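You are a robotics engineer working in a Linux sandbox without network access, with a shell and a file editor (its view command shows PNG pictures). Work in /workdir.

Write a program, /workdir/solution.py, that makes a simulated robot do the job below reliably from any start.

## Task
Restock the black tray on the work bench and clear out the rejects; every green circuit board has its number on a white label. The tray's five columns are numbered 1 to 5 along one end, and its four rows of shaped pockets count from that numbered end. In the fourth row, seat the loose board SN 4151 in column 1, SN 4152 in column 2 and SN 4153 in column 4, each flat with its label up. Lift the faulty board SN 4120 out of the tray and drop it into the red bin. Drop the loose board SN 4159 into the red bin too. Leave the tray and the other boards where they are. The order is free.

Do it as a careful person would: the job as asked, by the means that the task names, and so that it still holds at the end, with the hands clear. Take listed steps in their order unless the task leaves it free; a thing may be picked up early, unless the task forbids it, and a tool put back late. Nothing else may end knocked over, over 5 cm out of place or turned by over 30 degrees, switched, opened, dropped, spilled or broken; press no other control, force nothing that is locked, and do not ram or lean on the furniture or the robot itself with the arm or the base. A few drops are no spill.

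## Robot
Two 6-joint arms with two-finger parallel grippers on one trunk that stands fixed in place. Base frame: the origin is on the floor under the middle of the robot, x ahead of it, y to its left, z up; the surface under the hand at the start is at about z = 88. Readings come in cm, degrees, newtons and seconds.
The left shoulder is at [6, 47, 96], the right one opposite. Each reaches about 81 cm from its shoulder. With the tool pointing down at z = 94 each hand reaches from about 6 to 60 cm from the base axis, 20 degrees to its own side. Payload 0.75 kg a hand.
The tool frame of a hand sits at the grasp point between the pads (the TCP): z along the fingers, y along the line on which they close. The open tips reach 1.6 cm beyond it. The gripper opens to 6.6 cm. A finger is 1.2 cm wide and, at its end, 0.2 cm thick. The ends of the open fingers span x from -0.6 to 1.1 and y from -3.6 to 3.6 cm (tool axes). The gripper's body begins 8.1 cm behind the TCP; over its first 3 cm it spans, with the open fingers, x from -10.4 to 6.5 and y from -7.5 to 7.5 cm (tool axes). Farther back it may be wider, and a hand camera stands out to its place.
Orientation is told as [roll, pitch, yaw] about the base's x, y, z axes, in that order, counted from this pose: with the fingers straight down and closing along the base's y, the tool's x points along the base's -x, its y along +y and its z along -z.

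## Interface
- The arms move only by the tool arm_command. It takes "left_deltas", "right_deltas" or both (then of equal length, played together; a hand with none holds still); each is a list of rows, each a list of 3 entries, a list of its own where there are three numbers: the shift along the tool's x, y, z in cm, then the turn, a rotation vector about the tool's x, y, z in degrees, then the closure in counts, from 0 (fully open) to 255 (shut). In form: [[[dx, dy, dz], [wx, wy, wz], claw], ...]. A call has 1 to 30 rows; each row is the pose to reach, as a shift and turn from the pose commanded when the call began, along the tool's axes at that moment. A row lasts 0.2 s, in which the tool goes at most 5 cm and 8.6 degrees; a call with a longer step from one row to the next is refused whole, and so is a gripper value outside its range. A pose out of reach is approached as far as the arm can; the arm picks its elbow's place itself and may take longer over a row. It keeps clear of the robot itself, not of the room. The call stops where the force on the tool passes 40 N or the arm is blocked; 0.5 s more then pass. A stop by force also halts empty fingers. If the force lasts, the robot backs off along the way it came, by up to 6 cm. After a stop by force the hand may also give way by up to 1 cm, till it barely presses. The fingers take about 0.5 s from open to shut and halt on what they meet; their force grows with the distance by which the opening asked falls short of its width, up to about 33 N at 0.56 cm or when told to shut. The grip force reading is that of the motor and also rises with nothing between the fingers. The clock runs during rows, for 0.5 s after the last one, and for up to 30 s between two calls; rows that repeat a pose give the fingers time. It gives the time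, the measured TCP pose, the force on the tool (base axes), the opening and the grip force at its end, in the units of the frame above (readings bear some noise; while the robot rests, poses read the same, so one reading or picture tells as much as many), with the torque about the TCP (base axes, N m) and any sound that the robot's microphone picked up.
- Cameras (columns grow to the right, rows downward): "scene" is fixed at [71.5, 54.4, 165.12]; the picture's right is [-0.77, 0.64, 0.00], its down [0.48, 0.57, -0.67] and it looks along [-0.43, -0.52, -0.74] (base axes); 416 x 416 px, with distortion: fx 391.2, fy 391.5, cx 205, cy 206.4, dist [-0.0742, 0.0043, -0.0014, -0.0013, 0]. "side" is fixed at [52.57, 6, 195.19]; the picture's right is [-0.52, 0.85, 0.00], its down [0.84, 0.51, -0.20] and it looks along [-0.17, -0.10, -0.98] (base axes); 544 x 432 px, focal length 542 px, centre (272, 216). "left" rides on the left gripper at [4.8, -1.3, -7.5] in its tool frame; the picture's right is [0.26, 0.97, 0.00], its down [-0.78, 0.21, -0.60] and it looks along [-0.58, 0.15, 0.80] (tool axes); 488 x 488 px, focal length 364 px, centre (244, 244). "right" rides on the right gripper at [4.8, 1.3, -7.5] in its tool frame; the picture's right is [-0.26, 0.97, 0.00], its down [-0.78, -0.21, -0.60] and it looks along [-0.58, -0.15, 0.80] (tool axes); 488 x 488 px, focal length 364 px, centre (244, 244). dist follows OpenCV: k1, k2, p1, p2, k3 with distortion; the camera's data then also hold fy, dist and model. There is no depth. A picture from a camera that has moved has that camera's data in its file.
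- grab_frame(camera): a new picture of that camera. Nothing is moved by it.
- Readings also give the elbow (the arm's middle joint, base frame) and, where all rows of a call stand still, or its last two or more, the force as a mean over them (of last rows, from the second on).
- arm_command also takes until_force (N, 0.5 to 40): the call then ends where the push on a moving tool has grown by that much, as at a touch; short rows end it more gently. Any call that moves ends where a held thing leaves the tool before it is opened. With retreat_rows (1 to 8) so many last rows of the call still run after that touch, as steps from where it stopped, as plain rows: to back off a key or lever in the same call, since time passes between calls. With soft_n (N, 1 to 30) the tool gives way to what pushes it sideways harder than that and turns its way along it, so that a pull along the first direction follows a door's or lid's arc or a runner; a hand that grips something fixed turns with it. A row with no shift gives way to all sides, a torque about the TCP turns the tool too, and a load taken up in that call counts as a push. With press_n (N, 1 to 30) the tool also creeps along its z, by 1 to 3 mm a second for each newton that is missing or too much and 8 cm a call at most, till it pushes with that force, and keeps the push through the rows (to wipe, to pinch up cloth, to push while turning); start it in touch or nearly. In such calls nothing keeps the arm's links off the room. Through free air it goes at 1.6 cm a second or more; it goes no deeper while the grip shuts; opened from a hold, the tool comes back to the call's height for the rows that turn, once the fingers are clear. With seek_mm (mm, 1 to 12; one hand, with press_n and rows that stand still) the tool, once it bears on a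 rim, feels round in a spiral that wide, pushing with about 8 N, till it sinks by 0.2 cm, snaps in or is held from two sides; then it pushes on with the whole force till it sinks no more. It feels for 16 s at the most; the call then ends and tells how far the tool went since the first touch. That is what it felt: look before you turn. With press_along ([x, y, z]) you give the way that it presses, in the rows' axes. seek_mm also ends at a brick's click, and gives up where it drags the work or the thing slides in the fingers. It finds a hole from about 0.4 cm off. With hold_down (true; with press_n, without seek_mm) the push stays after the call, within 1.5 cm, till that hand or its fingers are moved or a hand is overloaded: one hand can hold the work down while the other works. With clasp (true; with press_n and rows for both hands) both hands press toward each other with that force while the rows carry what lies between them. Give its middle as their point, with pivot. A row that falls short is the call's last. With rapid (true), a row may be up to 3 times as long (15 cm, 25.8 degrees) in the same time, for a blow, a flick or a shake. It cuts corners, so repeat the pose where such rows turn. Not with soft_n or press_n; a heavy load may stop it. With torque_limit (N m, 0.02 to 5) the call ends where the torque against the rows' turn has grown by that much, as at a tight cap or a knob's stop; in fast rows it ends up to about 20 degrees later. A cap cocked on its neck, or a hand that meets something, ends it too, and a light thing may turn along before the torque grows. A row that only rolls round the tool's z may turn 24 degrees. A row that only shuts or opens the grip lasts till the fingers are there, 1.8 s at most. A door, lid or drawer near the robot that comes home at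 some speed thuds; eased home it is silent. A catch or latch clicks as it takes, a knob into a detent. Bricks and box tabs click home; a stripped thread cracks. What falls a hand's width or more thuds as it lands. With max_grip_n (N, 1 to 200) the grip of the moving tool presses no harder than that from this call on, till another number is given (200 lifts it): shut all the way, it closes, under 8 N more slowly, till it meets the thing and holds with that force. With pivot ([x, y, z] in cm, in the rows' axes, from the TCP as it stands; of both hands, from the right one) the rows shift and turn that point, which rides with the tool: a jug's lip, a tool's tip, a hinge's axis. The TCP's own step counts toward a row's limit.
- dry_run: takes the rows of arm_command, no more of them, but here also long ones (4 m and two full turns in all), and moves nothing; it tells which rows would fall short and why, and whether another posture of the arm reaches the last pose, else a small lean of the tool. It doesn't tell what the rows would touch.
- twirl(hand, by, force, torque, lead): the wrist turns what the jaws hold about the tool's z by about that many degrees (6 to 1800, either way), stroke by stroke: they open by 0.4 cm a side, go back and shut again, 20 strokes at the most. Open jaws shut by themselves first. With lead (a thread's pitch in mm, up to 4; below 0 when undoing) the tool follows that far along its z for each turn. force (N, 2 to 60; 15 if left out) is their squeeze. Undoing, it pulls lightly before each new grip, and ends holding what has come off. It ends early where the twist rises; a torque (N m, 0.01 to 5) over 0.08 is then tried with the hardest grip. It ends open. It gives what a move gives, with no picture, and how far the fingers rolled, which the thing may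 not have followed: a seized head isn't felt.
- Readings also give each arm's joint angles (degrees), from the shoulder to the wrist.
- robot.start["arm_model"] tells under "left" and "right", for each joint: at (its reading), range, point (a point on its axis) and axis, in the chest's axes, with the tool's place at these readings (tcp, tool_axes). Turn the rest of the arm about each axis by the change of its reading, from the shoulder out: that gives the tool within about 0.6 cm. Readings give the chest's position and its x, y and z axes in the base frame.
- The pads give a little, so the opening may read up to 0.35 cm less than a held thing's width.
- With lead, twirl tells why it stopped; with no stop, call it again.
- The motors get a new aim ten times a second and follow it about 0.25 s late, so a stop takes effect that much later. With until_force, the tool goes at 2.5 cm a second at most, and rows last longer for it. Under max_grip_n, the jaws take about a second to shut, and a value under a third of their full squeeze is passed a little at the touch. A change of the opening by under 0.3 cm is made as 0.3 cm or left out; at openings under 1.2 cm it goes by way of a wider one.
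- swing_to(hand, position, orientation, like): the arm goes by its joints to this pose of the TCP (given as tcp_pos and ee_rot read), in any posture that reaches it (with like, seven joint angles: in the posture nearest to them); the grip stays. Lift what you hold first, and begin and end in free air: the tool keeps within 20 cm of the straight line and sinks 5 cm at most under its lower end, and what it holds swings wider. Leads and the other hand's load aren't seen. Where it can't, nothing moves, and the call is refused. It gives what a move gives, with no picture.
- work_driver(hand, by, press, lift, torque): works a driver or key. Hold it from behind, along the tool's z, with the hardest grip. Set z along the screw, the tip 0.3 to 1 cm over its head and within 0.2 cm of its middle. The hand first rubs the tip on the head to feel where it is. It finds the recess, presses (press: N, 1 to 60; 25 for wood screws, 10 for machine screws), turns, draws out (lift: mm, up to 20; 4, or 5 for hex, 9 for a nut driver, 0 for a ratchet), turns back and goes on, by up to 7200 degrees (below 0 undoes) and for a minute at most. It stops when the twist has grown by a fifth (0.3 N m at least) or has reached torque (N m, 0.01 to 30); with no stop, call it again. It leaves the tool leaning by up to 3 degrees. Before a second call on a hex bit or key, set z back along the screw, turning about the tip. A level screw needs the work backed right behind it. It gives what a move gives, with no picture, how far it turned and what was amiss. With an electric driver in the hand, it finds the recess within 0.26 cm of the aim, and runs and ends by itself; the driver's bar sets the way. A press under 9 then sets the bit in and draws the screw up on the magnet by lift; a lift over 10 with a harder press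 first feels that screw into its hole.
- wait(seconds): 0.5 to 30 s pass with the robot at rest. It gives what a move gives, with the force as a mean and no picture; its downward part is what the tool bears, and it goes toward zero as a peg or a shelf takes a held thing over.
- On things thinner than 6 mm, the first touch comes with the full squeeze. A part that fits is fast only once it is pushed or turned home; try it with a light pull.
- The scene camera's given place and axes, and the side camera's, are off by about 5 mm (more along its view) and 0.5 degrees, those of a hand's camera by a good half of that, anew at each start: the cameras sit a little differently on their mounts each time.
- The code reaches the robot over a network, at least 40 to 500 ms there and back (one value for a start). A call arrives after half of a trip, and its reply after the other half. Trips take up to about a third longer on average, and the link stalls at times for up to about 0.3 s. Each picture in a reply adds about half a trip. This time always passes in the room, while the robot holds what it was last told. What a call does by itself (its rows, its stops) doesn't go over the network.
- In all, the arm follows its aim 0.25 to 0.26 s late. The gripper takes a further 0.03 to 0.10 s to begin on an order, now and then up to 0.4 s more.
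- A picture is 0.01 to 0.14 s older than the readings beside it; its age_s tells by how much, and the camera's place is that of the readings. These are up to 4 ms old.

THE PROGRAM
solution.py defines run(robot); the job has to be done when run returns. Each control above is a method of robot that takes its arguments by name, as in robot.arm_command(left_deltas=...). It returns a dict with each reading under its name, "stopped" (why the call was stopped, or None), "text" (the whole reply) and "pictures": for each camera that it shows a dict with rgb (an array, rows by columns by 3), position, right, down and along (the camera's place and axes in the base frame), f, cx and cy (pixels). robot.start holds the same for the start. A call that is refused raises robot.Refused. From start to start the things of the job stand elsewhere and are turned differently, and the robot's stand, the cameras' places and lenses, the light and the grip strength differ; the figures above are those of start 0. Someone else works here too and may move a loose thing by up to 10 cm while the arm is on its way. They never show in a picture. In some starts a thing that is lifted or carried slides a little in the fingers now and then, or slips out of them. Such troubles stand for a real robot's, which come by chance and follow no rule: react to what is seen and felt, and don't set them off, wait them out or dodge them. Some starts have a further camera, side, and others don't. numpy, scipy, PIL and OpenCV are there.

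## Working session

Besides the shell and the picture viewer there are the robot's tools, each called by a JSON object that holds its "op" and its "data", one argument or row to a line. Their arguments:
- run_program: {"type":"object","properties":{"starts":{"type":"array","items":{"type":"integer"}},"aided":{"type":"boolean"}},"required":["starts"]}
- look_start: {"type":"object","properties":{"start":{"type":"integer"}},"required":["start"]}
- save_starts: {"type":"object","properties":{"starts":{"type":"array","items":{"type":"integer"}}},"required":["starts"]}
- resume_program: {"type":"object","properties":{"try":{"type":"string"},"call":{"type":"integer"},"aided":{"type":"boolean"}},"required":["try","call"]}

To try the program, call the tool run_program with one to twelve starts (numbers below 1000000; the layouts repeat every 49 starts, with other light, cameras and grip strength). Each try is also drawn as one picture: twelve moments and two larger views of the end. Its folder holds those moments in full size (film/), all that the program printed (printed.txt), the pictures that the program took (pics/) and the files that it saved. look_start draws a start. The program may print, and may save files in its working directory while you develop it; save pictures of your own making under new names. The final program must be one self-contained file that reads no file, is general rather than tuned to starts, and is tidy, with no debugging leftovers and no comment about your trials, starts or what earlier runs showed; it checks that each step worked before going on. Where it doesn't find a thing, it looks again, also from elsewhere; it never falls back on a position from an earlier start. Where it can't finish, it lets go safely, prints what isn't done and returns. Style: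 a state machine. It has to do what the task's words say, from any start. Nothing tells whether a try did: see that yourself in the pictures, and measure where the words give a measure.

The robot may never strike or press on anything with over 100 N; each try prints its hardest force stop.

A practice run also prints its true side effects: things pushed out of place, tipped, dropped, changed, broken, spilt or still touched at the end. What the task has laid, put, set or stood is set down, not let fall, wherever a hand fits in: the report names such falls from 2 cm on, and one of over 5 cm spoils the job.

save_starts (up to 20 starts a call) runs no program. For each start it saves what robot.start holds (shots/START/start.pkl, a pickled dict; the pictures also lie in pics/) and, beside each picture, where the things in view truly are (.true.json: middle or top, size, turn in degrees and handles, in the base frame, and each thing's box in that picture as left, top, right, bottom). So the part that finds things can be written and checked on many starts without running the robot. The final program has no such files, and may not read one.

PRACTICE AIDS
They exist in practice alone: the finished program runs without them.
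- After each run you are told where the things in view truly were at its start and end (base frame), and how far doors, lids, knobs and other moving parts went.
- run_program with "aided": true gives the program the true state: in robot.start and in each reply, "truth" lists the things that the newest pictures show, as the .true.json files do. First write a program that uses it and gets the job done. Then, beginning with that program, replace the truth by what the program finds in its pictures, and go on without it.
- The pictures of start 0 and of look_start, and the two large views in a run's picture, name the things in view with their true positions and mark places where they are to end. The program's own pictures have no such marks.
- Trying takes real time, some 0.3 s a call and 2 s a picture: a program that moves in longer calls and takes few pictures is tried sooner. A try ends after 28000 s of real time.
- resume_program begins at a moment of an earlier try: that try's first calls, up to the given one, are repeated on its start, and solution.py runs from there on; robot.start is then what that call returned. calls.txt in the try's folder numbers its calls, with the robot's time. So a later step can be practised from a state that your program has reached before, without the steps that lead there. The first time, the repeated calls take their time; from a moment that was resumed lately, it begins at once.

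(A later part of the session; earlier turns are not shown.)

{"op": "run_program", "data": {
  "starts": [99,101,104,105,108,109,112,125,129,130,134,136]
}}

```text
start 99: the program ran to its end; ended at 790 s after 322 calls; force stops 0; side effects: none; picture: runs/022_start99/film.png
truly, at the start (base frame, cm): circuit board middle [50.6, -28.1, 88.7], turned 88.0 degrees; bench tray pocket D1 top [42.6, -16.8, 91.1], turned 90.0 degrees; circuit board middle [50.6, -40.4, 88.7], turned 173.0 degrees; bench tray pocket D2 top [42.6, -9.5, 91.1], turned 90.0 degrees; circuit board middle [52.0, 23.9, 88.7], turned 90.0 degrees; bench tray pocket D4 top [42.6, 5.2, 91.1], turned 90.0 degrees; circuit board middle [42.6, 12.6, 91.8], turned 90.0 degrees; rework bin middle [39.5, 28.9, 91.0], turned -90.0 degrees; circuit board middle [52.0, 32.9, 88.7], turned 90.0 degrees; circuit board middle [42.6, -2.1, 91.8], turned 90.0 degrees; circuit board middle [53.8, 12.6, 91.8], turned 90.0 degrees; circuit board middle [53.8, -9.5, 91.8], turned 90.0 degrees; circuit board middle [53.8, 5.2, 91.8], turned 90.0 degrees; bench tray middle [60.0, -2.1, 91.7], turned 90.0 degrees; circuit board middle [65.0, 12.6, 91.8], turned 90.0 degrees; circuit board middle [65.0, -2.1, 91.8], turned 90.0 degrees
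truly, at the end (base frame, cm): circuit board middle [42.5, -16.9, 91.8], turned 89.0 degrees; bench tray pocket D1 top [42.3, -16.8, 91.1], turned 90.0 degrees; circuit board middle [42.5, -9.5, 91.8], turned 90.0 degrees; bench tray pocket D2 top [42.4, -9.5, 91.1], turned 90.0 degrees; circuit board middle [42.5, 5.2, 91.8], turned 90.0 degrees; bench tray pocket D4 top [42.4, 5.2, 91.1], turned 90.0 degrees; circuit board middle [39.7, 29.6, 90.3], turned 179.0 degrees; rework bin middle [39.5, 28.9, 91.0], turned -90.0 degrees; circuit board middle [39.3, 27.6, 89.1], turned 0.0 degrees; white near button middle [39.4, -53.0, 90.4], slid to -0.0 (shut 0.0, open 0.4); black far button middle [39.4, -58.0, 90.4], slid to -0.0 (shut 0.0, open 0.4); drive switch middle [49.5, -53.5, 90.9], turned to 0.0 degrees (shut 0.0, open 90.0); clamp switch middle [49.5, -61.0, 90.9], turned to 0.0 degrees (shut 0.0, open 90.0); red stop button middle [40.5, -69.5, 91.8], slid to 0.0 (shut 0.0, open 0.7); green start button middle [64.5, 44.0, 96.1], slid to -0.0 (shut 0.0, open 0.4); tester power switch middle [64.7, 26.0, 96.6], turned to 0.0 degrees (shut 0.0, open 90.0)
truly, parts that move: green start button slides from 0 (shut) to 4 (open) mm: -0 at the start, -0 to -0 on the way, -0 at the end; tester power switch turns from 0 (shut) to 90 (open) degrees: 0 at the start, 0 to 0 on the way, 0 at the end; white near button slides from 0 (shut) to 4 (open) mm: -0 at the start, -0 to -0 on the way, -0 at the end; drive switch turns from 0 (shut) to 90 (open) degrees: 0 at the start, 0 to 0 on the way, 0 at the end; black far button slides from 0 (shut) to 4 (open) mm: -0 at the start, -0 to -0 on the way, -0 at the end; clamp switch turns from 0 (shut) to 90 (open) degrees: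 0 at the start, 0 to 0 on the way, 0 at the end; red stop button slides from 0 (shut) to 7 (open) mm: 0 at the start, 0 to 0 on the way, 0 at the end; test probes slides from 0 (shut) to 3 (open) mm: -0 at the start, -0 to -0 on the way, -0 at the end
Setback in take: the board is out of sight
The job is done.
pics 94 calls 322 sim 789 real 1005

start 101: the program ran to its end; ended at 559 s after 267 calls; force stops 0; side effects: none; picture: runs/022_start101/film.png
truly, at the start (base frame, cm): circuit board middle [41.0, -41.5, 88.7], turned -47.0 degrees; bench tray pocket D1 top [32.6, -16.4, 91.1], turned 90.0 degrees; circuit board middle [28.6, -39.9, 88.7], turned 120.0 degrees; bench tray pocket D2 top [32.6, -9.1, 91.1], turned 90.0 degrees; circuit board middle [42.0, 24.3, 88.7], turned 90.0 degrees; bench tray pocket D4 top [32.6, 5.6, 91.1], turned 90.0 degrees; circuit board middle [32.6, 13.0, 91.8], turned 90.0 degrees; rework bin middle [29.5, 29.3, 91.0], turned -90.0 degrees; circuit board middle [42.0, 33.3, 88.7], turned 90.0 degrees; circuit board middle [32.6, -1.7, 91.8], turned 90.0 degrees; circuit board middle [43.8, 13.0, 91.8], turned 90.0 degrees; circuit board middle [43.9, -9.1, 91.8], turned 90.0 degrees; circuit board middle [43.8, 5.7, 91.8], turned 90.0 degrees; bench tray middle [50.0, -1.7, 91.7], turned 90.0 degrees; circuit board middle [55.0, 13.0, 91.8], turned 90.0 degrees; circuit board middle [55.0, -16.4, 91.8], turned 89.0 degrees
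truly, at the end (base frame, cm): circuit board middle [32.6, -16.3, 91.8], turned 90.0 degrees; bench tray pocket D1 top [32.6, -16.4, 91.1], turned 90.0 degrees; circuit board middle [32.6, -9.1, 91.8], turned 90.0 degrees; bench tray pocket D2 top [32.6, -9.0, 91.1], turned 90.0 degrees; circuit board middle [32.7, 5.7, 91.8], turned 90.0 degrees; bench tray pocket D4 top [32.6, 5.7, 91.1], turned 90.0 degrees; circuit board middle [29.6, 29.9, 90.3], turned 179.0 degrees; rework bin middle [29.5, 29.3, 91.0], turned -90.0 degrees; circuit board middle [29.2, 28.2, 89.1], turned 1.0 degrees; white near button middle [29.4, -53.0, 90.4], slid to -0.0 (shut 0.0, open 0.4); drive switch middle [39.5, -53.5, 90.9], turned to 0.0 degrees (shut 0.0, open 90.0); black far button middle [29.4, -58.0, 90.4], slid to -0.0 (shut 0.0, open 0.4); green start button middle [54.5, 44.0, 96.1], slid to -0.0 (shut 0.0, open 0.4); clamp switch middle [39.5, -61.0, 90.9], turned to 0.0 degrees (shut 0.0, open 90.0); tester power switch middle [54.7, 26.0, 96.6], turned to 0.0 degrees (shut 0.0, open 90.0); red stop button middle [30.5, -69.5, 91.8], slid to 0.0 (shut 0.0, open 0.7)
truly, parts that move: green start button slides from 0 (shut) to 4 (open) mm: -0 at the start, -0 to -0 on the way, -0 at the end; tester power switch turns from 0 (shut) to 90 (open) degrees: 0 at the start, 0 to 0 on the way, 0 at the end; white near button slides from 0 (shut) to 4 (open) mm: -0 at the start, -0 to -0 on the way, -0 at the end; drive switch turns from 0 (shut) to 90 (open) degrees: 0 at the start, 0 to 0 on the way, 0 at the end; black far button slides from 0 (shut) to 4 (open) mm: -0 at the start, -0 to -0 on the way, -0 at the end; clamp switch turns from 0 (shut) to 90 (open) degrees: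 0 at the start, 0 to 0 on the way, 0 at the end; red stop button slides from 0 (shut) to 7 (open) mm: 0 at the start, 0 to 0 on the way, 0 at the end
The job is done.
pics 82 calls 267 sim 559 real 710

start 104: the program ran to its end; ended at 663 s after 302 calls; force stops 0; side effects: none; picture: runs/022_start104/film.png
truly, at the start (base frame, cm): circuit board middle [52.2, -28.3, 88.7], turned -93.0 degrees; bench tray pocket D1 top [51.2, -16.7, 91.1], turned 90.0 degrees; circuit board middle [62.2, -38.3, 88.7], turned 98.0 degrees; bench tray pocket D2 top [51.2, -9.4, 91.1], turned 90.0 degrees; circuit board middle [60.6, 24.0, 88.7], turned 90.0 degrees; bench tray pocket D4 top [51.2, 5.3, 91.1], turned 90.0 degrees; circuit board middle [51.2, 12.7, 91.8], turned 90.0 degrees; rework bin middle [44.3, 30.0, 91.0], turned 111.0 degrees; circuit board middle [60.6, 33.0, 88.7], turned 90.0 degrees; red stop button middle [45.5, -64.5, 91.8], slid to 0.0 (shut 0.0, open 0.7); black far button middle [44.4, -53.0, 90.4], slid to -0.0 (shut 0.0, open 0.4); white near button middle [44.4, -48.0, 90.4], slid to -0.0 (shut 0.0, open 0.4); circuit board middle [51.2, -2.0, 91.8], turned 90.0 degrees; clamp switch middle [54.5, -56.0, 90.9], turned to 0.0 degrees (shut 0.0, open 90.0); drive switch middle [54.5, -48.5, 90.9], turned to 0.0 degrees (shut 0.0, open 90.0); circuit board middle [62.4, 12.7, 91.8], turned 90.0 degrees
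truly, at the end (base frame, cm): circuit board middle [51.1, -16.7, 91.8], turned 90.0 degrees; bench tray pocket D1 top [51.1, -16.7, 91.1], turned 90.0 degrees; circuit board middle [51.1, -9.4, 91.8], turned 90.0 degrees; bench tray pocket D2 top [51.1, -9.4, 91.1], turned 90.0 degrees; circuit board middle [51.3, 5.3, 91.8], turned 90.0 degrees; bench tray pocket D4 top [51.2, 5.3, 91.1], turned 90.0 degrees; circuit board middle [44.8, 28.8, 90.2], turned 22.0 degrees; rework bin middle [44.3, 30.0, 91.0], turned 111.0 degrees; circuit board middle [44.6, 28.9, 89.1], turned 22.0 degrees; white near button middle [44.4, -48.0, 90.4], slid to -0.0 (shut 0.0, open 0.4); black far button middle [44.4, -53.0, 90.4], slid to -0.0 (shut 0.0, open 0.4); drive switch middle [54.5, -48.5, 90.9], turned to 0.0 degrees (shut 0.0, open 90.0); red stop button middle [45.5, -64.5, 91.8], slid to 0.0 (shut 0.0, open 0.7); clamp switch middle [54.5, -56.0, 90.9], turned to 0.0 degrees (shut 0.0, open 90.0); green start button middle [69.5, 49.0, 96.1], slid to -0.0 (shut 0.0, open 0.4); tester power switch middle [69.7, 31.0, 96.6], turned to 0.0 degrees (shut 0.0, open 90.0)
truly, parts that move: red stop button slides from 0 (shut) to 7 (open) mm: 0 at the start, 0 to 0 on the way, 0 at the end; black far button slides from 0 (shut) to 4 (open) mm: -0 at the start, -0 to -0 on the way, -0 at the end; white near button slides from 0 (shut) to 4 (open) mm: -0 at the start, -0 to -0 on the way, -0 at the end; clamp switch turns from 0 (shut) to 90 (open) degrees: 0 at the start, 0 to 0 on the way, 0 at the end; drive switch turns from 0 (shut) to 90 (open) degrees: 0 at the start, 0 to 0 on the way, 0 at the end; green start button slides from 0 (shut) to 4 (open) mm: -0 at the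 start, -0 to -0 on the way, -0 at the end; tester power switch turns from 0 (shut) to 90 (open) degrees: 0 at the start, 0 to 0 on the way, 0 at the end
The job is done.
pics 86 calls 302 sim 662 real 841

start 105: the program ran to its end; ended at 691 s after 308 calls; force stops 0; side effects: none; picture: runs/022_start105/film.png
truly, at the start (base frame, cm): circuit board middle [61.2, -29.3, 88.7], turned 94.0 degrees; bench tray pocket D1 top [44.8, -16.7, 91.1], turned 90.0 degrees; circuit board middle [50.1, -32.5, 88.7], turned -81.0 degrees; bench tray pocket D2 top [44.8, -9.4, 91.1], turned 90.0 degrees; circuit board middle [54.2, 24.0, 88.7], turned 90.0 degrees; bench tray pocket D4 top [44.8, 5.3, 91.1], turned 90.0 degrees; circuit board middle [44.8, 12.7, 91.8], turned 90.0 degrees; rework bin middle [41.7, 29.0, 91.0], turned -90.0 degrees; circuit board middle [54.2, 33.0, 88.7], turned 90.0 degrees; red stop button middle [45.5, -64.5, 91.8], slid to 0.0 (shut 0.0, open 0.7); circuit board middle [44.8, -2.0, 91.8], turned 90.0 degrees; black far button middle [44.4, -53.0, 90.4], slid to -0.0 (shut 0.0, open 0.4); white near button middle [44.4, -48.0, 90.4], slid to -0.0 (shut 0.0, open 0.4); circuit board middle [56.0, 12.7, 91.8], turned 90.0 degrees; circuit board middle [56.0, 5.3, 91.8], turned 90.0 degrees; clamp switch middle [54.5, -56.0, 90.9], turned to 0.0 degrees (shut 0.0, open 90.0)
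truly, at the end (base frame, cm): circuit board middle [44.7, -17.0, 91.8], turned 89.0 degrees; bench tray pocket D1 top [44.5, -16.8, 91.1], turned 90.0 degrees; circuit board middle [44.6, -9.5, 91.8], turned 89.0 degrees; bench tray pocket D2 top [44.5, -9.4, 91.1], turned 90.0 degrees; circuit board middle [44.7, 5.2, 91.8], turned 90.0 degrees; bench tray pocket D4 top [44.6, 5.3, 91.1], turned 90.0 degrees; circuit board middle [41.7, 29.7, 90.3], turned -180.0 degrees; rework bin middle [41.7, 29.0, 91.0], turned -90.0 degrees; circuit board middle [41.6, 28.2, 89.1], turned -2.0 degrees; white near button middle [44.4, -48.0, 90.4], slid to -0.0 (shut 0.0, open 0.4); black far button middle [44.4, -53.0, 90.4], slid to -0.0 (shut 0.0, open 0.4); drive switch middle [54.5, -48.5, 90.9], turned to 0.0 degrees (shut 0.0, open 90.0); red stop button middle [45.5, -64.5, 91.8], slid to 0.0 (shut 0.0, open 0.7); clamp switch middle [54.5, -56.0, 90.9], turned to 0.0 degrees (shut 0.0, open 90.0); green start button middle [69.5, 49.0, 96.1], slid to -0.0 (shut 0.0, open 0.4); tester power switch middle [69.7, 31.0, 96.6], turned to 0.0 degrees (shut 0.0, open 90.0)
truly, parts that move: red stop button slides from 0 (shut) to 7 (open) mm: 0 at the start, 0 to 0 on the way, 0 at the end; black far button slides from 0 (shut) to 4 (open) mm: -0 at the start, -0 to -0 on the way, -0 at the end; white near button slides from 0 (shut) to 4 (open) mm: -0 at the start, -0 to -0 on the way, -0 at the end; clamp switch turns from 0 (shut) to 90 (open) degrees: 0 at the start, 0 to 0 on the way, 0 at the end; drive switch turns from 0 (shut) to 90 (open) degrees: 0 at the start, 0 to 0 on the way, 0 at the end; green start button slides from 0 (shut) to 4 (open) mm: -0 at the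 start, -0 to -0 on the way, -0 at the end; tester power switch turns from 0 (shut) to 90 (open) degrees: 0 at the start, 0 to 0 on the way, 0 at the end
Setback in insert: the board has met the rim of the pocket
The job is done.
pics 90 calls 308 sim 691 real 851

start 108: the program ran to its end; ended at 661 s after 309 calls; force stops 0; side effects: none; picture: runs/022_start108/film.png
truly, at the start (base frame, cm): circuit board middle [48.6, -41.0, 88.7], turned -91.0 degrees; bench tray pocket D1 top [37.6, -29.9, 91.1], turned 90.0 degrees; circuit board middle [50.8, -49.7, 88.7], turned -85.0 degrees; bench tray pocket D2 top [37.6, -22.6, 91.1], turned 90.0 degrees; circuit board middle [47.0, 10.8, 88.7], turned 90.0 degrees; bench tray pocket D4 top [37.6, -7.9, 91.1], turned 90.0 degrees; circuit board middle [37.6, -0.5, 91.8], turned 90.0 degrees; rework bin middle [34.5, 15.8, 91.0], turned -90.0 degrees; circuit board middle [47.0, 19.8, 88.7], turned 90.0 degrees; green start button middle [59.5, 39.0, 96.1], slid to -0.0 (shut 0.0, open 0.4); circuit board middle [48.8, -22.6, 91.8], turned 90.0 degrees; circuit board middle [37.6, -15.2, 91.8], turned 90.0 degrees; circuit board middle [60.0, -29.9, 91.8], turned 89.0 degrees; white near button middle [34.4, -58.0, 90.4], slid to -0.0 (shut 0.0, open 0.4); drive switch middle [44.5, -58.5, 90.9], turned to 0.0 degrees (shut 0.0, open 90.0); black far button middle [34.4, -63.0, 90.4], slid to -0.0 (shut 0.0, open 0.4)
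truly, at the end (base frame, cm): circuit board middle [37.6, -29.9, 91.8], turned 90.0 degrees; bench tray pocket D1 top [37.6, -29.9, 91.1], turned 90.0 degrees; circuit board middle [37.6, -22.5, 91.8], turned 90.0 degrees; bench tray pocket D2 top [37.6, -22.6, 91.1], turned 90.0 degrees; circuit board middle [37.7, -7.7, 91.8], turned 91.0 degrees; bench tray pocket D4 top [37.6, -7.9, 91.1], turned 90.0 degrees; circuit board middle [34.6, 16.6, 90.3], turned 179.0 degrees; rework bin middle [34.5, 15.8, 91.0], turned -90.0 degrees; circuit board middle [34.5, 14.8, 89.1], turned 2.0 degrees; white near button middle [34.4, -58.0, 90.4], slid to -0.0 (shut 0.0, open 0.4); drive switch middle [44.5, -58.5, 90.9], turned to 0.0 degrees (shut 0.0, open 90.0); black far button middle [34.4, -63.0, 90.4], slid to -0.0 (shut 0.0, open 0.4); circuit board middle [48.8, -22.6, 91.8], turned 90.0 degrees; green start button middle [59.5, 39.0, 96.1], slid to -0.0 (shut 0.0, open 0.4); circuit board middle [37.6, -15.2, 91.8], turned 90.0 degrees; clamp switch middle [44.5, -66.0, 90.9], turned to 0.0 degrees (shut 0.0, open 90.0)
truly, parts that move: green start button slides from 0 (shut) to 4 (open) mm: -0 at the start, -0 to -0 on the way, -0 at the end; white near button slides from 0 (shut) to 4 (open) mm: -0 at the start, -0 to -0 on the way, -0 at the end; drive switch turns from 0 (shut) to 90 (open) degrees: 0 at the start, 0 to 0 on the way, 0 at the end; black far button slides from 0 (shut) to 4 (open) mm: -0 at the start, -0 to -0 on the way, -0 at the end; clamp switch turns from 0 (shut) to 90 (open) degrees: 0 at the start, 0 to 0 on the way, 0 at the end; red stop button slides from 0 (shut) to 7 (open) mm: 0 at the start, 0 to 0 on the way, 0 at the end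; tester power switch turns from 0 (shut) to 90 (open) degrees: 0 at the start, 0 to 0 on the way, 0 at the end
Setback in carry_to_pocket: the right arm was stopped: stopped in row 14 (right hand): the held thing left the tool; the commanded pose is now the measured one
The job is done.
pics 93 calls 309 sim 661 real 881

start 109: the program ran to its end; ended at 691 s after 310 calls; force stops 0; side effects: none; picture: runs/022_start109/film.png
truly, at the start (base frame, cm): circuit board middle [54.3, -28.3, 88.7], turned -88.0 degrees; bench tray pocket D1 top [42.6, -17.5, 91.1], turned 90.0 degrees; circuit board middle [45.9, -40.1, 88.7], turned 169.0 degrees; bench tray pocket D2 top [42.6, -10.2, 91.1], turned 90.0 degrees; circuit board middle [52.0, 23.2, 88.7], turned 90.0 degrees; bench tray pocket D4 top [42.6, 4.5, 91.1], turned 90.0 degrees; circuit board middle [42.6, 11.9, 91.8], turned 90.0 degrees; rework bin middle [38.3, 29.9, 91.0], turned 94.0 degrees; circuit board middle [52.0, 32.2, 88.7], turned 90.0 degrees; red stop button middle [40.5, -69.5, 91.8], slid to 0.0 (shut 0.0, open 0.7); black far button middle [39.4, -58.0, 90.4], slid to -0.0 (shut 0.0, open 0.4); white near button middle [39.4, -53.0, 90.4], slid to -0.0 (shut 0.0, open 0.4); circuit board middle [42.6, -2.8, 91.8], turned 90.0 degrees; clamp switch middle [49.5, -61.0, 90.9], turned to 0.0 degrees (shut 0.0, open 90.0); drive switch middle [49.5, -53.5, 90.9], turned to 0.0 degrees (shut 0.0, open 90.0); circuit board middle [53.8, 11.9, 91.8], turned 90.0 degrees
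truly, at the end (base frame, cm): circuit board middle [42.7, -17.5, 91.8], turned 89.0 degrees; bench tray pocket D1 top [42.6, -17.5, 91.1], turned 90.0 degrees; circuit board middle [42.7, -10.2, 91.8], turned 90.0 degrees; bench tray pocket D2 top [42.6, -10.2, 91.1], turned 90.0 degrees; circuit board middle [42.7, 4.5, 91.8], turned 90.0 degrees; bench tray pocket D4 top [42.6, 4.5, 91.1], turned 90.0 degrees; circuit board middle [38.2, 30.1, 90.2], turned -176.0 degrees; rework bin middle [38.3, 29.9, 91.0], turned 94.0 degrees; circuit board middle [38.4, 28.9, 89.1], turned 4.0 degrees; white near button middle [39.4, -53.0, 90.4], slid to -0.0 (shut 0.0, open 0.4); black far button middle [39.4, -58.0, 90.4], slid to -0.0 (shut 0.0, open 0.4); drive switch middle [49.5, -53.5, 90.9], turned to 0.0 degrees (shut 0.0, open 90.0); clamp switch middle [49.5, -61.0, 90.9], turned to 0.0 degrees (shut 0.0, open 90.0); red stop button middle [40.5, -69.5, 91.8], slid to 0.0 (shut 0.0, open 0.7); green start button middle [64.5, 44.0, 96.1], slid to -0.0 (shut 0.0, open 0.4); tester power switch middle [64.7, 26.0, 96.6], turned to 0.0 degrees (shut 0.0, open 90.0)
truly, parts that move: red stop button slides from 0 (shut) to 7 (open) mm: 0 at the start, 0 to 0 on the way, 0 at the end; black far button slides from 0 (shut) to 4 (open) mm: -0 at the start, -0 to -0 on the way, -0 at the end; white near button slides from 0 (shut) to 4 (open) mm: -0 at the start, -0 to -0 on the way, -0 at the end; clamp switch turns from 0 (shut) to 90 (open) degrees: 0 at the start, 0 to 0 on the way, 0 at the end; drive switch turns from 0 (shut) to 90 (open) degrees: 0 at the start, 0 to 0 on the way, 0 at the end; green start button slides from 0 (shut) to 4 (open) mm: -0 at the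 start, -0 to -0 on the way, -0 at the end; tester power switch turns from 0 (shut) to 90 (open) degrees: 0 at the start, 0 to 0 on the way, 0 at the end
The job is done.
pics 88 calls 310 sim 691 real 837

start 112: the program ran to its end; ended at 634 s after 280 calls; force stops 0; side effects: none; picture: runs/022_start112/film.png
truly, at the start (base frame, cm): circuit board middle [53.0, -29.2, 88.7], turned 90.0 degrees; bench tray pocket D1 top [42.6, -17.9, 91.1], turned 90.0 degrees; circuit board middle [50.8, -40.8, 88.7], turned -9.0 degrees; bench tray pocket D2 top [42.6, -10.6, 91.1], turned 90.0 degrees; circuit board middle [52.0, 22.8, 88.7], turned 90.0 degrees; bench tray pocket D4 top [42.6, 4.1, 91.1], turned 90.0 degrees; circuit board middle [42.6, 11.5, 91.8], turned 90.0 degrees; rework bin middle [38.5, 35.2, 91.0], turned 100.0 degrees; circuit board middle [52.0, 31.8, 88.7], turned 90.0 degrees; circuit board middle [42.6, -3.2, 91.8], turned 90.0 degrees; circuit board middle [53.8, -10.6, 91.8], turned 90.0 degrees; circuit board middle [53.8, 11.5, 91.8], turned 90.0 degrees; circuit board middle [53.8, 4.1, 91.8], turned 90.0 degrees; bench tray middle [60.0, -3.2, 91.7], turned 90.0 degrees; circuit board middle [65.0, -3.2, 91.8], turned 90.0 degrees; circuit board middle [65.0, 11.5, 91.8], turned 90.0 degrees
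truly, at the end (base frame, cm): circuit board middle [42.7, -18.0, 91.8], turned 90.0 degrees; bench tray pocket D1 top [42.6, -17.9, 91.1], turned 90.0 degrees; circuit board middle [42.7, -10.5, 91.8], turned 89.0 degrees; bench tray pocket D2 top [42.6, -10.6, 91.1], turned 90.0 degrees; circuit board middle [42.7, 4.2, 91.8], turned 90.0 degrees; bench tray pocket D4 top [42.6, 4.1, 91.1], turned 90.0 degrees; circuit board middle [38.4, 35.6, 90.2], turned -173.0 degrees; rework bin middle [38.5, 35.2, 91.0], turned 100.0 degrees; circuit board middle [38.5, 34.3, 89.1], turned 10.0 degrees; white near button middle [39.4, -53.0, 90.4], slid to -0.0 (shut 0.0, open 0.4); black far button middle [39.4, -58.0, 90.4], slid to -0.0 (shut 0.0, open 0.4); drive switch middle [49.5, -53.5, 90.9], turned to 0.0 degrees (shut 0.0, open 90.0); clamp switch middle [49.5, -61.0, 90.9], turned to 0.0 degrees (shut 0.0, open 90.0); red stop button middle [40.5, -69.5, 91.8], slid to 0.0 (shut 0.0, open 0.7); green start button middle [64.5, 44.0, 96.1], slid to -0.0 (shut 0.0, open 0.4); tester power switch middle [64.7, 26.0, 96.6], turned to 0.0 degrees (shut 0.0, open 90.0)
truly, parts that move: green start button slides from 0 (shut) to 4 (open) mm: -0 at the start, -0 to -0 on the way, -0 at the end; tester power switch turns from 0 (shut) to 90 (open) degrees: 0 at the start, 0 to 0 on the way, 0 at the end; white near button slides from 0 (shut) to 4 (open) mm: -0 at the start, -0 to -0 on the way, -0 at the end; black far button slides from 0 (shut) to 4 (open) mm: -0 at the start, -0 to -0 on the way, -0 at the end; drive switch turns from 0 (shut) to 90 (open) degrees: 0 at the start, 0 to 0 on the way, 0 at the end; clamp switch turns from 0 (shut) to 90 (open) degrees: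 0 at the start, 0 to 0 on the way, 0 at the end; red stop button slides from 0 (shut) to 7 (open) mm: 0 at the start, 0 to 0 on the way, 0 at the end
The job is done.
pics 82 calls 280 sim 634 real 816

start 125: the program ran to its end; ended at 593 s after 263 calls; force stops 0; side effects: none; picture: runs/022_start125/film.png
truly, at the start (base frame, cm): circuit board middle [52.9, -32.5, 88.7], turned 18.0 degrees; bench tray pocket D1 top [37.6, -16.9, 91.1], turned 90.0 degrees; circuit board middle [39.5, -40.5, 88.7], turned 120.0 degrees; bench tray pocket D2 top [37.6, -9.6, 91.1], turned 90.0 degrees; circuit board middle [47.0, 23.8, 88.7], turned 90.0 degrees; bench tray pocket D4 top [37.6, 5.1, 91.1], turned 90.0 degrees; circuit board middle [37.6, 12.5, 91.8], turned 90.0 degrees; rework bin middle [34.5, 28.8, 91.0], turned -90.0 degrees; circuit board middle [47.0, 32.8, 88.7], turned 90.0 degrees; circuit board middle [37.6, -2.2, 91.8], turned 90.0 degrees; circuit board middle [48.8, -9.6, 91.8], turned 90.0 degrees; circuit board middle [48.8, 12.5, 91.8], turned 90.0 degrees; circuit board middle [48.8, 5.2, 91.8], turned 90.0 degrees; bench tray middle [55.0, -2.2, 91.7], turned 90.0 degrees; circuit board middle [60.0, -16.9, 91.8], turned 89.0 degrees; circuit board middle [60.0, -2.2, 91.8], turned 90.0 degrees
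truly, at the end (base frame, cm): circuit board middle [37.6, -16.8, 91.8], turned 89.0 degrees; bench tray pocket D1 top [37.5, -16.9, 91.1], turned 90.0 degrees; circuit board middle [37.7, -9.7, 91.8], turned 90.0 degrees; bench tray pocket D2 top [37.5, -9.6, 91.1], turned 90.0 degrees; circuit board middle [37.7, 5.1, 91.8], turned 90.0 degrees; bench tray pocket D4 top [37.6, 5.1, 91.1], turned 90.0 degrees; circuit board middle [34.4, 29.3, 90.3], turned -180.0 degrees; rework bin middle [34.5, 28.8, 91.0], turned -90.0 degrees; circuit board middle [34.6, 27.7, 89.1], turned -2.0 degrees; white near button middle [34.4, -53.0, 90.4], slid to -0.0 (shut 0.0, open 0.4); drive switch middle [44.5, -53.5, 90.9], turned to 0.0 degrees (shut 0.0, open 90.0); black far button middle [34.4, -58.0, 90.4], slid to -0.0 (shut 0.0, open 0.4); clamp switch middle [44.5, -61.0, 90.9], turned to 0.0 degrees (shut 0.0, open 90.0); green start button middle [59.5, 44.0, 96.1], slid to -0.0 (shut 0.0, open 0.4); red stop button middle [35.5, -69.5, 91.8], slid to 0.0 (shut 0.0, open 0.7); tester power switch middle [59.7, 26.0, 96.6], turned to 0.0 degrees (shut 0.0, open 90.0)
truly, parts that move: green start button slides from 0 (shut) to 4 (open) mm: -0 at the start, -0 to -0 on the way, -0 at the end; tester power switch turns from 0 (shut) to 90 (open) degrees: 0 at the start, 0 to 0 on the way, 0 at the end; white near button slides from 0 (shut) to 4 (open) mm: -0 at the start, -0 to -0 on the way, -0 at the end; black far button slides from 0 (shut) to 4 (open) mm: -0 at the start, -0 to -0 on the way, -0 at the end; drive switch turns from 0 (shut) to 90 (open) degrees: 0 at the start, 0 to 0 on the way, 0 at the end; clamp switch turns from 0 (shut) to 90 (open) degrees: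 0 at the start, 0 to 0 on the way, 0 at the end; red stop button slides from 0 (shut) to 7 (open) mm: 0 at the start, 0 to 0 on the way, 0 at the end
The job is done.
pics 82 calls 263 sim 593 real 745

start 129: the program ran to its end; ended at 622 s after 281 calls; force stops 0; side effects: none; picture: runs/022_start129/film.png
truly, at the start (base frame, cm): circuit board middle [43.0, -41.1, 88.7], turned 90.0 degrees; bench tray pocket D1 top [32.6, -29.8, 91.1], turned 90.0 degrees; circuit board middle [42.8, -49.8, 88.7], turned -107.0 degrees; bench tray pocket D2 top [32.6, -22.5, 91.1], turned 90.0 degrees; circuit board middle [42.0, 10.9, 88.7], turned 90.0 degrees; bench tray pocket D4 top [32.6, -7.8, 91.1], turned 90.0 degrees; circuit board middle [32.6, -0.4, 91.8], turned 90.0 degrees; rework bin middle [29.5, 15.9, 91.0], turned -90.0 degrees; circuit board middle [42.0, 19.9, 88.7], turned 90.0 degrees; green start button middle [54.5, 39.0, 96.1], slid to -0.0 (shut 0.0, open 0.4); circuit board middle [32.6, -15.1, 91.8], turned 90.0 degrees; circuit board middle [43.9, -22.5, 91.8], turned 90.0 degrees; circuit board middle [55.0, -29.8, 91.8], turned 89.0 degrees; circuit board middle [43.8, -7.7, 91.8], turned 90.0 degrees; bench tray middle [50.0, -15.1, 91.7], turned 90.0 degrees; circuit board middle [55.0, -15.1, 91.8], turned 90.0 degrees
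truly, at the end (base frame, cm): circuit board middle [32.6, -29.7, 91.8], turned 90.0 degrees; bench tray pocket D1 top [32.5, -29.8, 91.1], turned 90.0 degrees; circuit board middle [32.6, -22.3, 91.8], turned 90.0 degrees; bench tray pocket D2 top [32.5, -22.4, 91.1], turned 90.0 degrees; circuit board middle [32.7, -7.6, 91.8], turned 90.0 degrees; bench tray pocket D4 top [32.5, -7.7, 91.1], turned 90.0 degrees; circuit board middle [28.4, 22.6, 90.3], turned -178.0 degrees; rework bin middle [28.3, 22.1, 91.0], turned -90.0 degrees; circuit board middle [28.0, 20.8, 89.1], turned -2.0 degrees; white near button middle [29.4, -58.0, 90.4], slid to -0.0 (shut 0.0, open 0.4); drive switch middle [39.5, -58.5, 90.9], turned to 0.0 degrees (shut 0.0, open 90.0); green start button middle [54.5, 39.0, 96.1], slid to -0.0 (shut 0.0, open 0.4); circuit board middle [43.8, -22.5, 91.8], turned 90.0 degrees; black far button middle [29.4, -63.0, 90.4], slid to -0.0 (shut 0.0, open 0.4); circuit board middle [54.9, -29.8, 91.8], turned 89.0 degrees; circuit board middle [32.5, -15.1, 91.8], turned 90.0 degrees
truly, parts that move: green start button slides from 0 (shut) to 4 (open) mm: -0 at the start, -0 to -0 on the way, -0 at the end; white near button slides from 0 (shut) to 4 (open) mm: -0 at the start, -0 to -0 on the way, -0 at the end; drive switch turns from 0 (shut) to 90 (open) degrees: 0 at the start, 0 to 0 on the way, 0 at the end; black far button slides from 0 (shut) to 4 (open) mm: -0 at the start, -0 to -0 on the way, -0 at the end; clamp switch turns from 0 (shut) to 90 (open) degrees: 0 at the start, 0 to 0 on the way, 0 at the end; tester power switch turns from 0 (shut) to 90 (open) degrees: 0 at the start, 0 to 0 on the way, 0 at the end
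The job is done.
pics 84 calls 281 sim 622 real 760

start 130: the program ran to its end; ended at 552 s after 282 calls; force stops 0; side effects: none; picture: runs/022_start130/film.png
truly, at the start (base frame, cm): circuit board middle [57.6, -34.6, 88.7], turned 92.0 degrees; bench tray pocket D1 top [45.5, -21.7, 91.1], turned 90.0 degrees; circuit board middle [43.0, -38.4, 88.7], turned 68.0 degrees; bench tray pocket D2 top [45.5, -14.4, 91.1], turned 90.0 degrees; circuit board middle [54.9, 19.0, 88.7], turned 90.0 degrees; bench tray pocket D4 top [45.5, 0.3, 91.1], turned 90.0 degrees; circuit board middle [45.5, 7.7, 91.8], turned 90.0 degrees; rework bin middle [38.8, 28.8, 91.0], turned -95.0 degrees; circuit board middle [54.9, 28.0, 88.7], turned 90.0 degrees; red stop button middle [40.5, -69.5, 91.8], slid to 0.0 (shut 0.0, open 0.7); black far button middle [39.4, -58.0, 90.4], slid to -0.0 (shut 0.0, open 0.4); white near button middle [39.4, -53.0, 90.4], slid to -0.0 (shut 0.0, open 0.4); circuit board middle [45.5, -7.0, 91.8], turned 90.0 degrees; clamp switch middle [49.5, -61.0, 90.9], turned to 0.0 degrees (shut 0.0, open 90.0); drive switch middle [49.5, -53.5, 90.9], turned to 0.0 degrees (shut 0.0, open 90.0); circuit board middle [56.7, 7.7, 91.8], turned 90.0 degrees
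truly, at the end (base frame, cm): circuit board middle [45.4, -21.6, 91.8], turned 89.0 degrees; bench tray pocket D1 top [45.3, -21.7, 91.1], turned 90.0 degrees; circuit board middle [45.5, -14.3, 91.8], turned 90.0 degrees; bench tray pocket D2 top [45.3, -14.3, 91.1], turned 90.0 degrees; circuit board middle [45.4, 0.5, 91.8], turned 90.0 degrees; bench tray pocket D4 top [45.3, 0.4, 91.1], turned 90.0 degrees; circuit board middle [38.6, 29.7, 90.2], turned 175.0 degrees; rework bin middle [38.6, 28.8, 91.0], turned -95.0 degrees; circuit board middle [38.6, 29.7, 89.1], turned 171.0 degrees; white near button middle [39.4, -53.0, 90.4], slid to -0.0 (shut 0.0, open 0.4); black far button middle [39.4, -58.0, 90.4], slid to -0.0 (shut 0.0, open 0.4); drive switch middle [49.5, -53.5, 90.9], turned to 0.0 degrees (shut 0.0, open 90.0); clamp switch middle [49.5, -61.0, 90.9], turned to 0.0 degrees (shut 0.0, open 90.0); red stop button middle [40.5, -69.5, 91.8], slid to 0.0 (shut 0.0, open 0.7); green start button middle [64.5, 44.0, 96.1], slid to -0.0 (shut 0.0, open 0.4); tester power switch middle [64.7, 26.0, 96.6], turned to 0.0 degrees (shut 0.0, open 90.0)
truly, parts that move: red stop button slides from 0 (shut) to 7 (open) mm: 0 at the start, 0 to 0 on the way, 0 at the end; black far button slides from 0 (shut) to 4 (open) mm: -0 at the start, -0 to -0 on the way, -0 at the end; white near button slides from 0 (shut) to 4 (open) mm: -0 at the start, -0 to -0 on the way, -0 at the end; clamp switch turns from 0 (shut) to 90 (open) degrees: 0 at the start, 0 to 0 on the way, 0 at the end; drive switch turns from 0 (shut) to 90 (open) degrees: 0 at the start, 0 to 0 on the way, 0 at the end; green start button slides from 0 (shut) to 4 (open) mm: -0 at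 the start, -0 to -0 on the way, -0 at the end; tester power switch turns from 0 (shut) to 90 (open) degrees: 0 at the start, 0 to 0 on the way, 0 at the end
Setback in approach: the board is no longer where it was
The job is done.
pics 89 calls 282 sim 552 real 736

start 134: the program ran to its end; ended at 506 s after 251 calls; force stops 0; side effects: none; picture: runs/022_start134/film.png
truly, at the start (base frame, cm): circuit board middle [43.0, -21.6, 88.7], turned 90.0 degrees; bench tray pocket D1 top [32.6, -10.3, 91.1], turned 90.0 degrees; circuit board middle [30.9, -34.2, 88.7], turned -61.0 degrees; bench tray pocket D2 top [32.6, -3.0, 91.2], turned 90.0 degrees; circuit board middle [42.0, 30.4, 88.7], turned 90.0 degrees; bench tray pocket D4 top [32.6, 11.7, 91.3], turned 90.0 degrees; circuit board middle [32.6, 19.1, 92.0], turned 90.0 degrees; rework bin middle [30.0, 38.6, 91.0], turned 90.0 degrees; circuit board middle [42.0, 39.4, 88.7], turned 90.0 degrees; white near button middle [29.4, -48.0, 90.4], slid to -0.0 (shut 0.0, open 0.4); circuit board middle [43.8, 19.1, 92.0], turned 90.0 degrees; black far button middle [29.4, -53.0, 90.4], slid to -0.0 (shut 0.0, open 0.4); drive switch middle [39.5, -48.5, 90.9], turned to 0.0 degrees (shut 0.0, open 90.0); circuit board middle [32.6, 4.4, 91.9], turned 90.0 degrees; circuit board middle [43.8, 11.7, 92.0], turned 90.0 degrees; clamp switch middle [39.5, -56.0, 90.9], turned to 0.0 degrees (shut 0.0, open 90.0)
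truly, at the end (base frame, cm): circuit board middle [32.6, -10.4, 91.8], turned 90.0 degrees; bench tray pocket D1 top [32.5, -10.3, 91.1], turned 90.0 degrees; circuit board middle [32.6, -3.0, 91.9], turned 90.0 degrees; bench tray pocket D2 top [32.5, -3.0, 91.2], turned 90.0 degrees; circuit board middle [32.6, 11.7, 92.0], turned 90.0 degrees; bench tray pocket D4 top [32.5, 11.7, 91.3], turned 90.0 degrees; circuit board middle [30.2, 39.2, 90.3], turned 179.0 degrees; rework bin middle [30.0, 38.6, 91.0], turned 90.0 degrees; circuit board middle [30.8, 38.2, 89.1], turned -2.0 degrees; white near button middle [29.4, -48.0, 90.4], slid to -0.0 (shut 0.0, open 0.4); drive switch middle [39.5, -48.5, 90.9], turned to 0.0 degrees (shut 0.0, open 90.0); black far button middle [29.4, -53.0, 90.4], slid to -0.0 (shut 0.0, open 0.4); clamp switch middle [39.5, -56.0, 90.9], turned to 0.0 degrees (shut 0.0, open 90.0); green start button middle [54.5, 49.0, 96.1], slid to -0.0 (shut 0.0, open 0.4); red stop button middle [30.5, -64.5, 91.8], slid to 0.0 (shut 0.0, open 0.7); tester power switch middle [54.7, 31.0, 96.6], turned to 0.0 degrees (shut 0.0, open 90.0)
truly, parts that move: white near button slides from 0 (shut) to 4 (open) mm: -0 at the start, -0 to -0 on the way, -0 at the end; black far button slides from 0 (shut) to 4 (open) mm: -0 at the start, -0 to -0 on the way, -0 at the end; drive switch turns from 0 (shut) to 90 (open) degrees: 0 at the start, 0 to 0 on the way, 0 at the end; clamp switch turns from 0 (shut) to 90 (open) degrees: 0 at the start, 0 to 0 on the way, 0 at the end; green start button slides from 0 (shut) to 4 (open) mm: -0 at the start, -0 to -0 on the way, -0 at the end; tester power switch turns from 0 (shut) to 90 (open) degrees: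 0 at the start, 0 to 0 on the way, 0 at the end; red stop button slides from 0 (shut) to 7 (open) mm: 0 at the start, 0 to 0 on the way, 0 at the end
The job is done.
pics 80 calls 251 sim 506 real 651

start 136: the program ran to its end; ended at 601 s after 285 calls; force stops 0; side effects: none; picture: runs/022_start136/film.png
truly, at the start (base frame, cm): circuit board middle [51.3, -29.8, 88.7], turned 86.0 degrees; bench tray pocket D1 top [42.6, -17.7, 91.1], turned 90.0 degrees; circuit board middle [38.8, -37.2, 88.7], turned 143.0 degrees; bench tray pocket D2 top [42.6, -10.4, 91.1], turned 90.0 degrees; circuit board middle [52.0, 23.0, 88.7], turned 90.0 degrees; bench tray pocket D4 top [42.6, 4.3, 91.1], turned 90.0 degrees; circuit board middle [42.6, 11.7, 91.8], turned 90.0 degrees; rework bin middle [37.7, 30.6, 91.0], turned -101.0 degrees; circuit board middle [52.0, 32.0, 88.7], turned 90.0 degrees; red stop button middle [40.5, -69.5, 91.8], slid to 0.0 (shut 0.0, open 0.7); black far button middle [39.4, -58.0, 90.4], slid to -0.0 (shut 0.0, open 0.4); white near button middle [39.4, -53.0, 90.4], slid to -0.0 (shut 0.0, open 0.4); circuit board middle [42.6, -3.0, 91.8], turned 90.0 degrees; clamp switch middle [49.5, -61.0, 90.9], turned to 0.0 degrees (shut 0.0, open 90.0); drive switch middle [49.5, -53.5, 90.9], turned to 0.0 degrees (shut 0.0, open 90.0); circuit board middle [53.8, 11.7, 91.8], turned 90.0 degrees
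truly, at the end (base frame, cm): circuit board middle [42.7, -17.7, 91.8], turned 90.0 degrees; bench tray pocket D1 top [42.6, -17.7, 91.1], turned 90.0 degrees; circuit board middle [42.7, -10.4, 91.8], turned 90.0 degrees; bench tray pocket D2 top [42.6, -10.4, 91.1], turned 90.0 degrees; circuit board middle [42.7, 4.3, 91.8], turned 90.0 degrees; bench tray pocket D4 top [42.6, 4.3, 91.1], turned 90.0 degrees; circuit board middle [37.8, 31.4, 90.2], turned 170.0 degrees; rework bin middle [37.7, 30.6, 91.0], turned -102.0 degrees; circuit board middle [37.7, 31.4, 89.1], turned 167.0 degrees; white near button middle [39.4, -53.0, 90.4], slid to -0.0 (shut 0.0, open 0.4); black far button middle [39.4, -58.0, 90.4], slid to -0.0 (shut 0.0, open 0.4); drive switch middle [49.5, -53.5, 90.9], turned to 0.0 degrees (shut 0.0, open 90.0); clamp switch middle [49.5, -61.0, 90.9], turned to 0.0 degrees (shut 0.0, open 90.0); red stop button middle [40.5, -69.5, 91.8], slid to 0.0 (shut 0.0, open 0.7); green start button middle [64.5, 44.0, 96.1], slid to -0.0 (shut 0.0, open 0.4); tester power switch middle [64.7, 26.0, 96.6], turned to 0.0 degrees (shut 0.0, open 90.0)
truly, parts that move: red stop button slides from 0 (shut) to 7 (open) mm: 0 at the start, 0 to 0 on the way, 0 at the end; black far button slides from 0 (shut) to 4 (open) mm: -0 at the start, -0 to -0 on the way, -0 at the end; white near button slides from 0 (shut) to 4 (open) mm: -0 at the start, -0 to -0 on the way, -0 at the end; clamp switch turns from 0 (shut) to 90 (open) degrees: 0 at the start, 0 to 0 on the way, 0 at the end; drive switch turns from 0 (shut) to 90 (open) degrees: 0 at the start, 0 to 0 on the way, 0 at the end; green start button slides from 0 (shut) to 4 (open) mm: -0 at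 the start, -0 to -0 on the way, -0 at the end; tester power switch turns from 0 (shut) to 90 (open) degrees: 0 at the start, 0 to 0 on the way, 0 at the end
Setback in carry_to_pocket: the right arm was stopped: stopped in row 9 (right hand): the held thing left the tool; the commanded pose is now the measured one
The job is done.
pics 90 calls 285 sim 601 real 744
```

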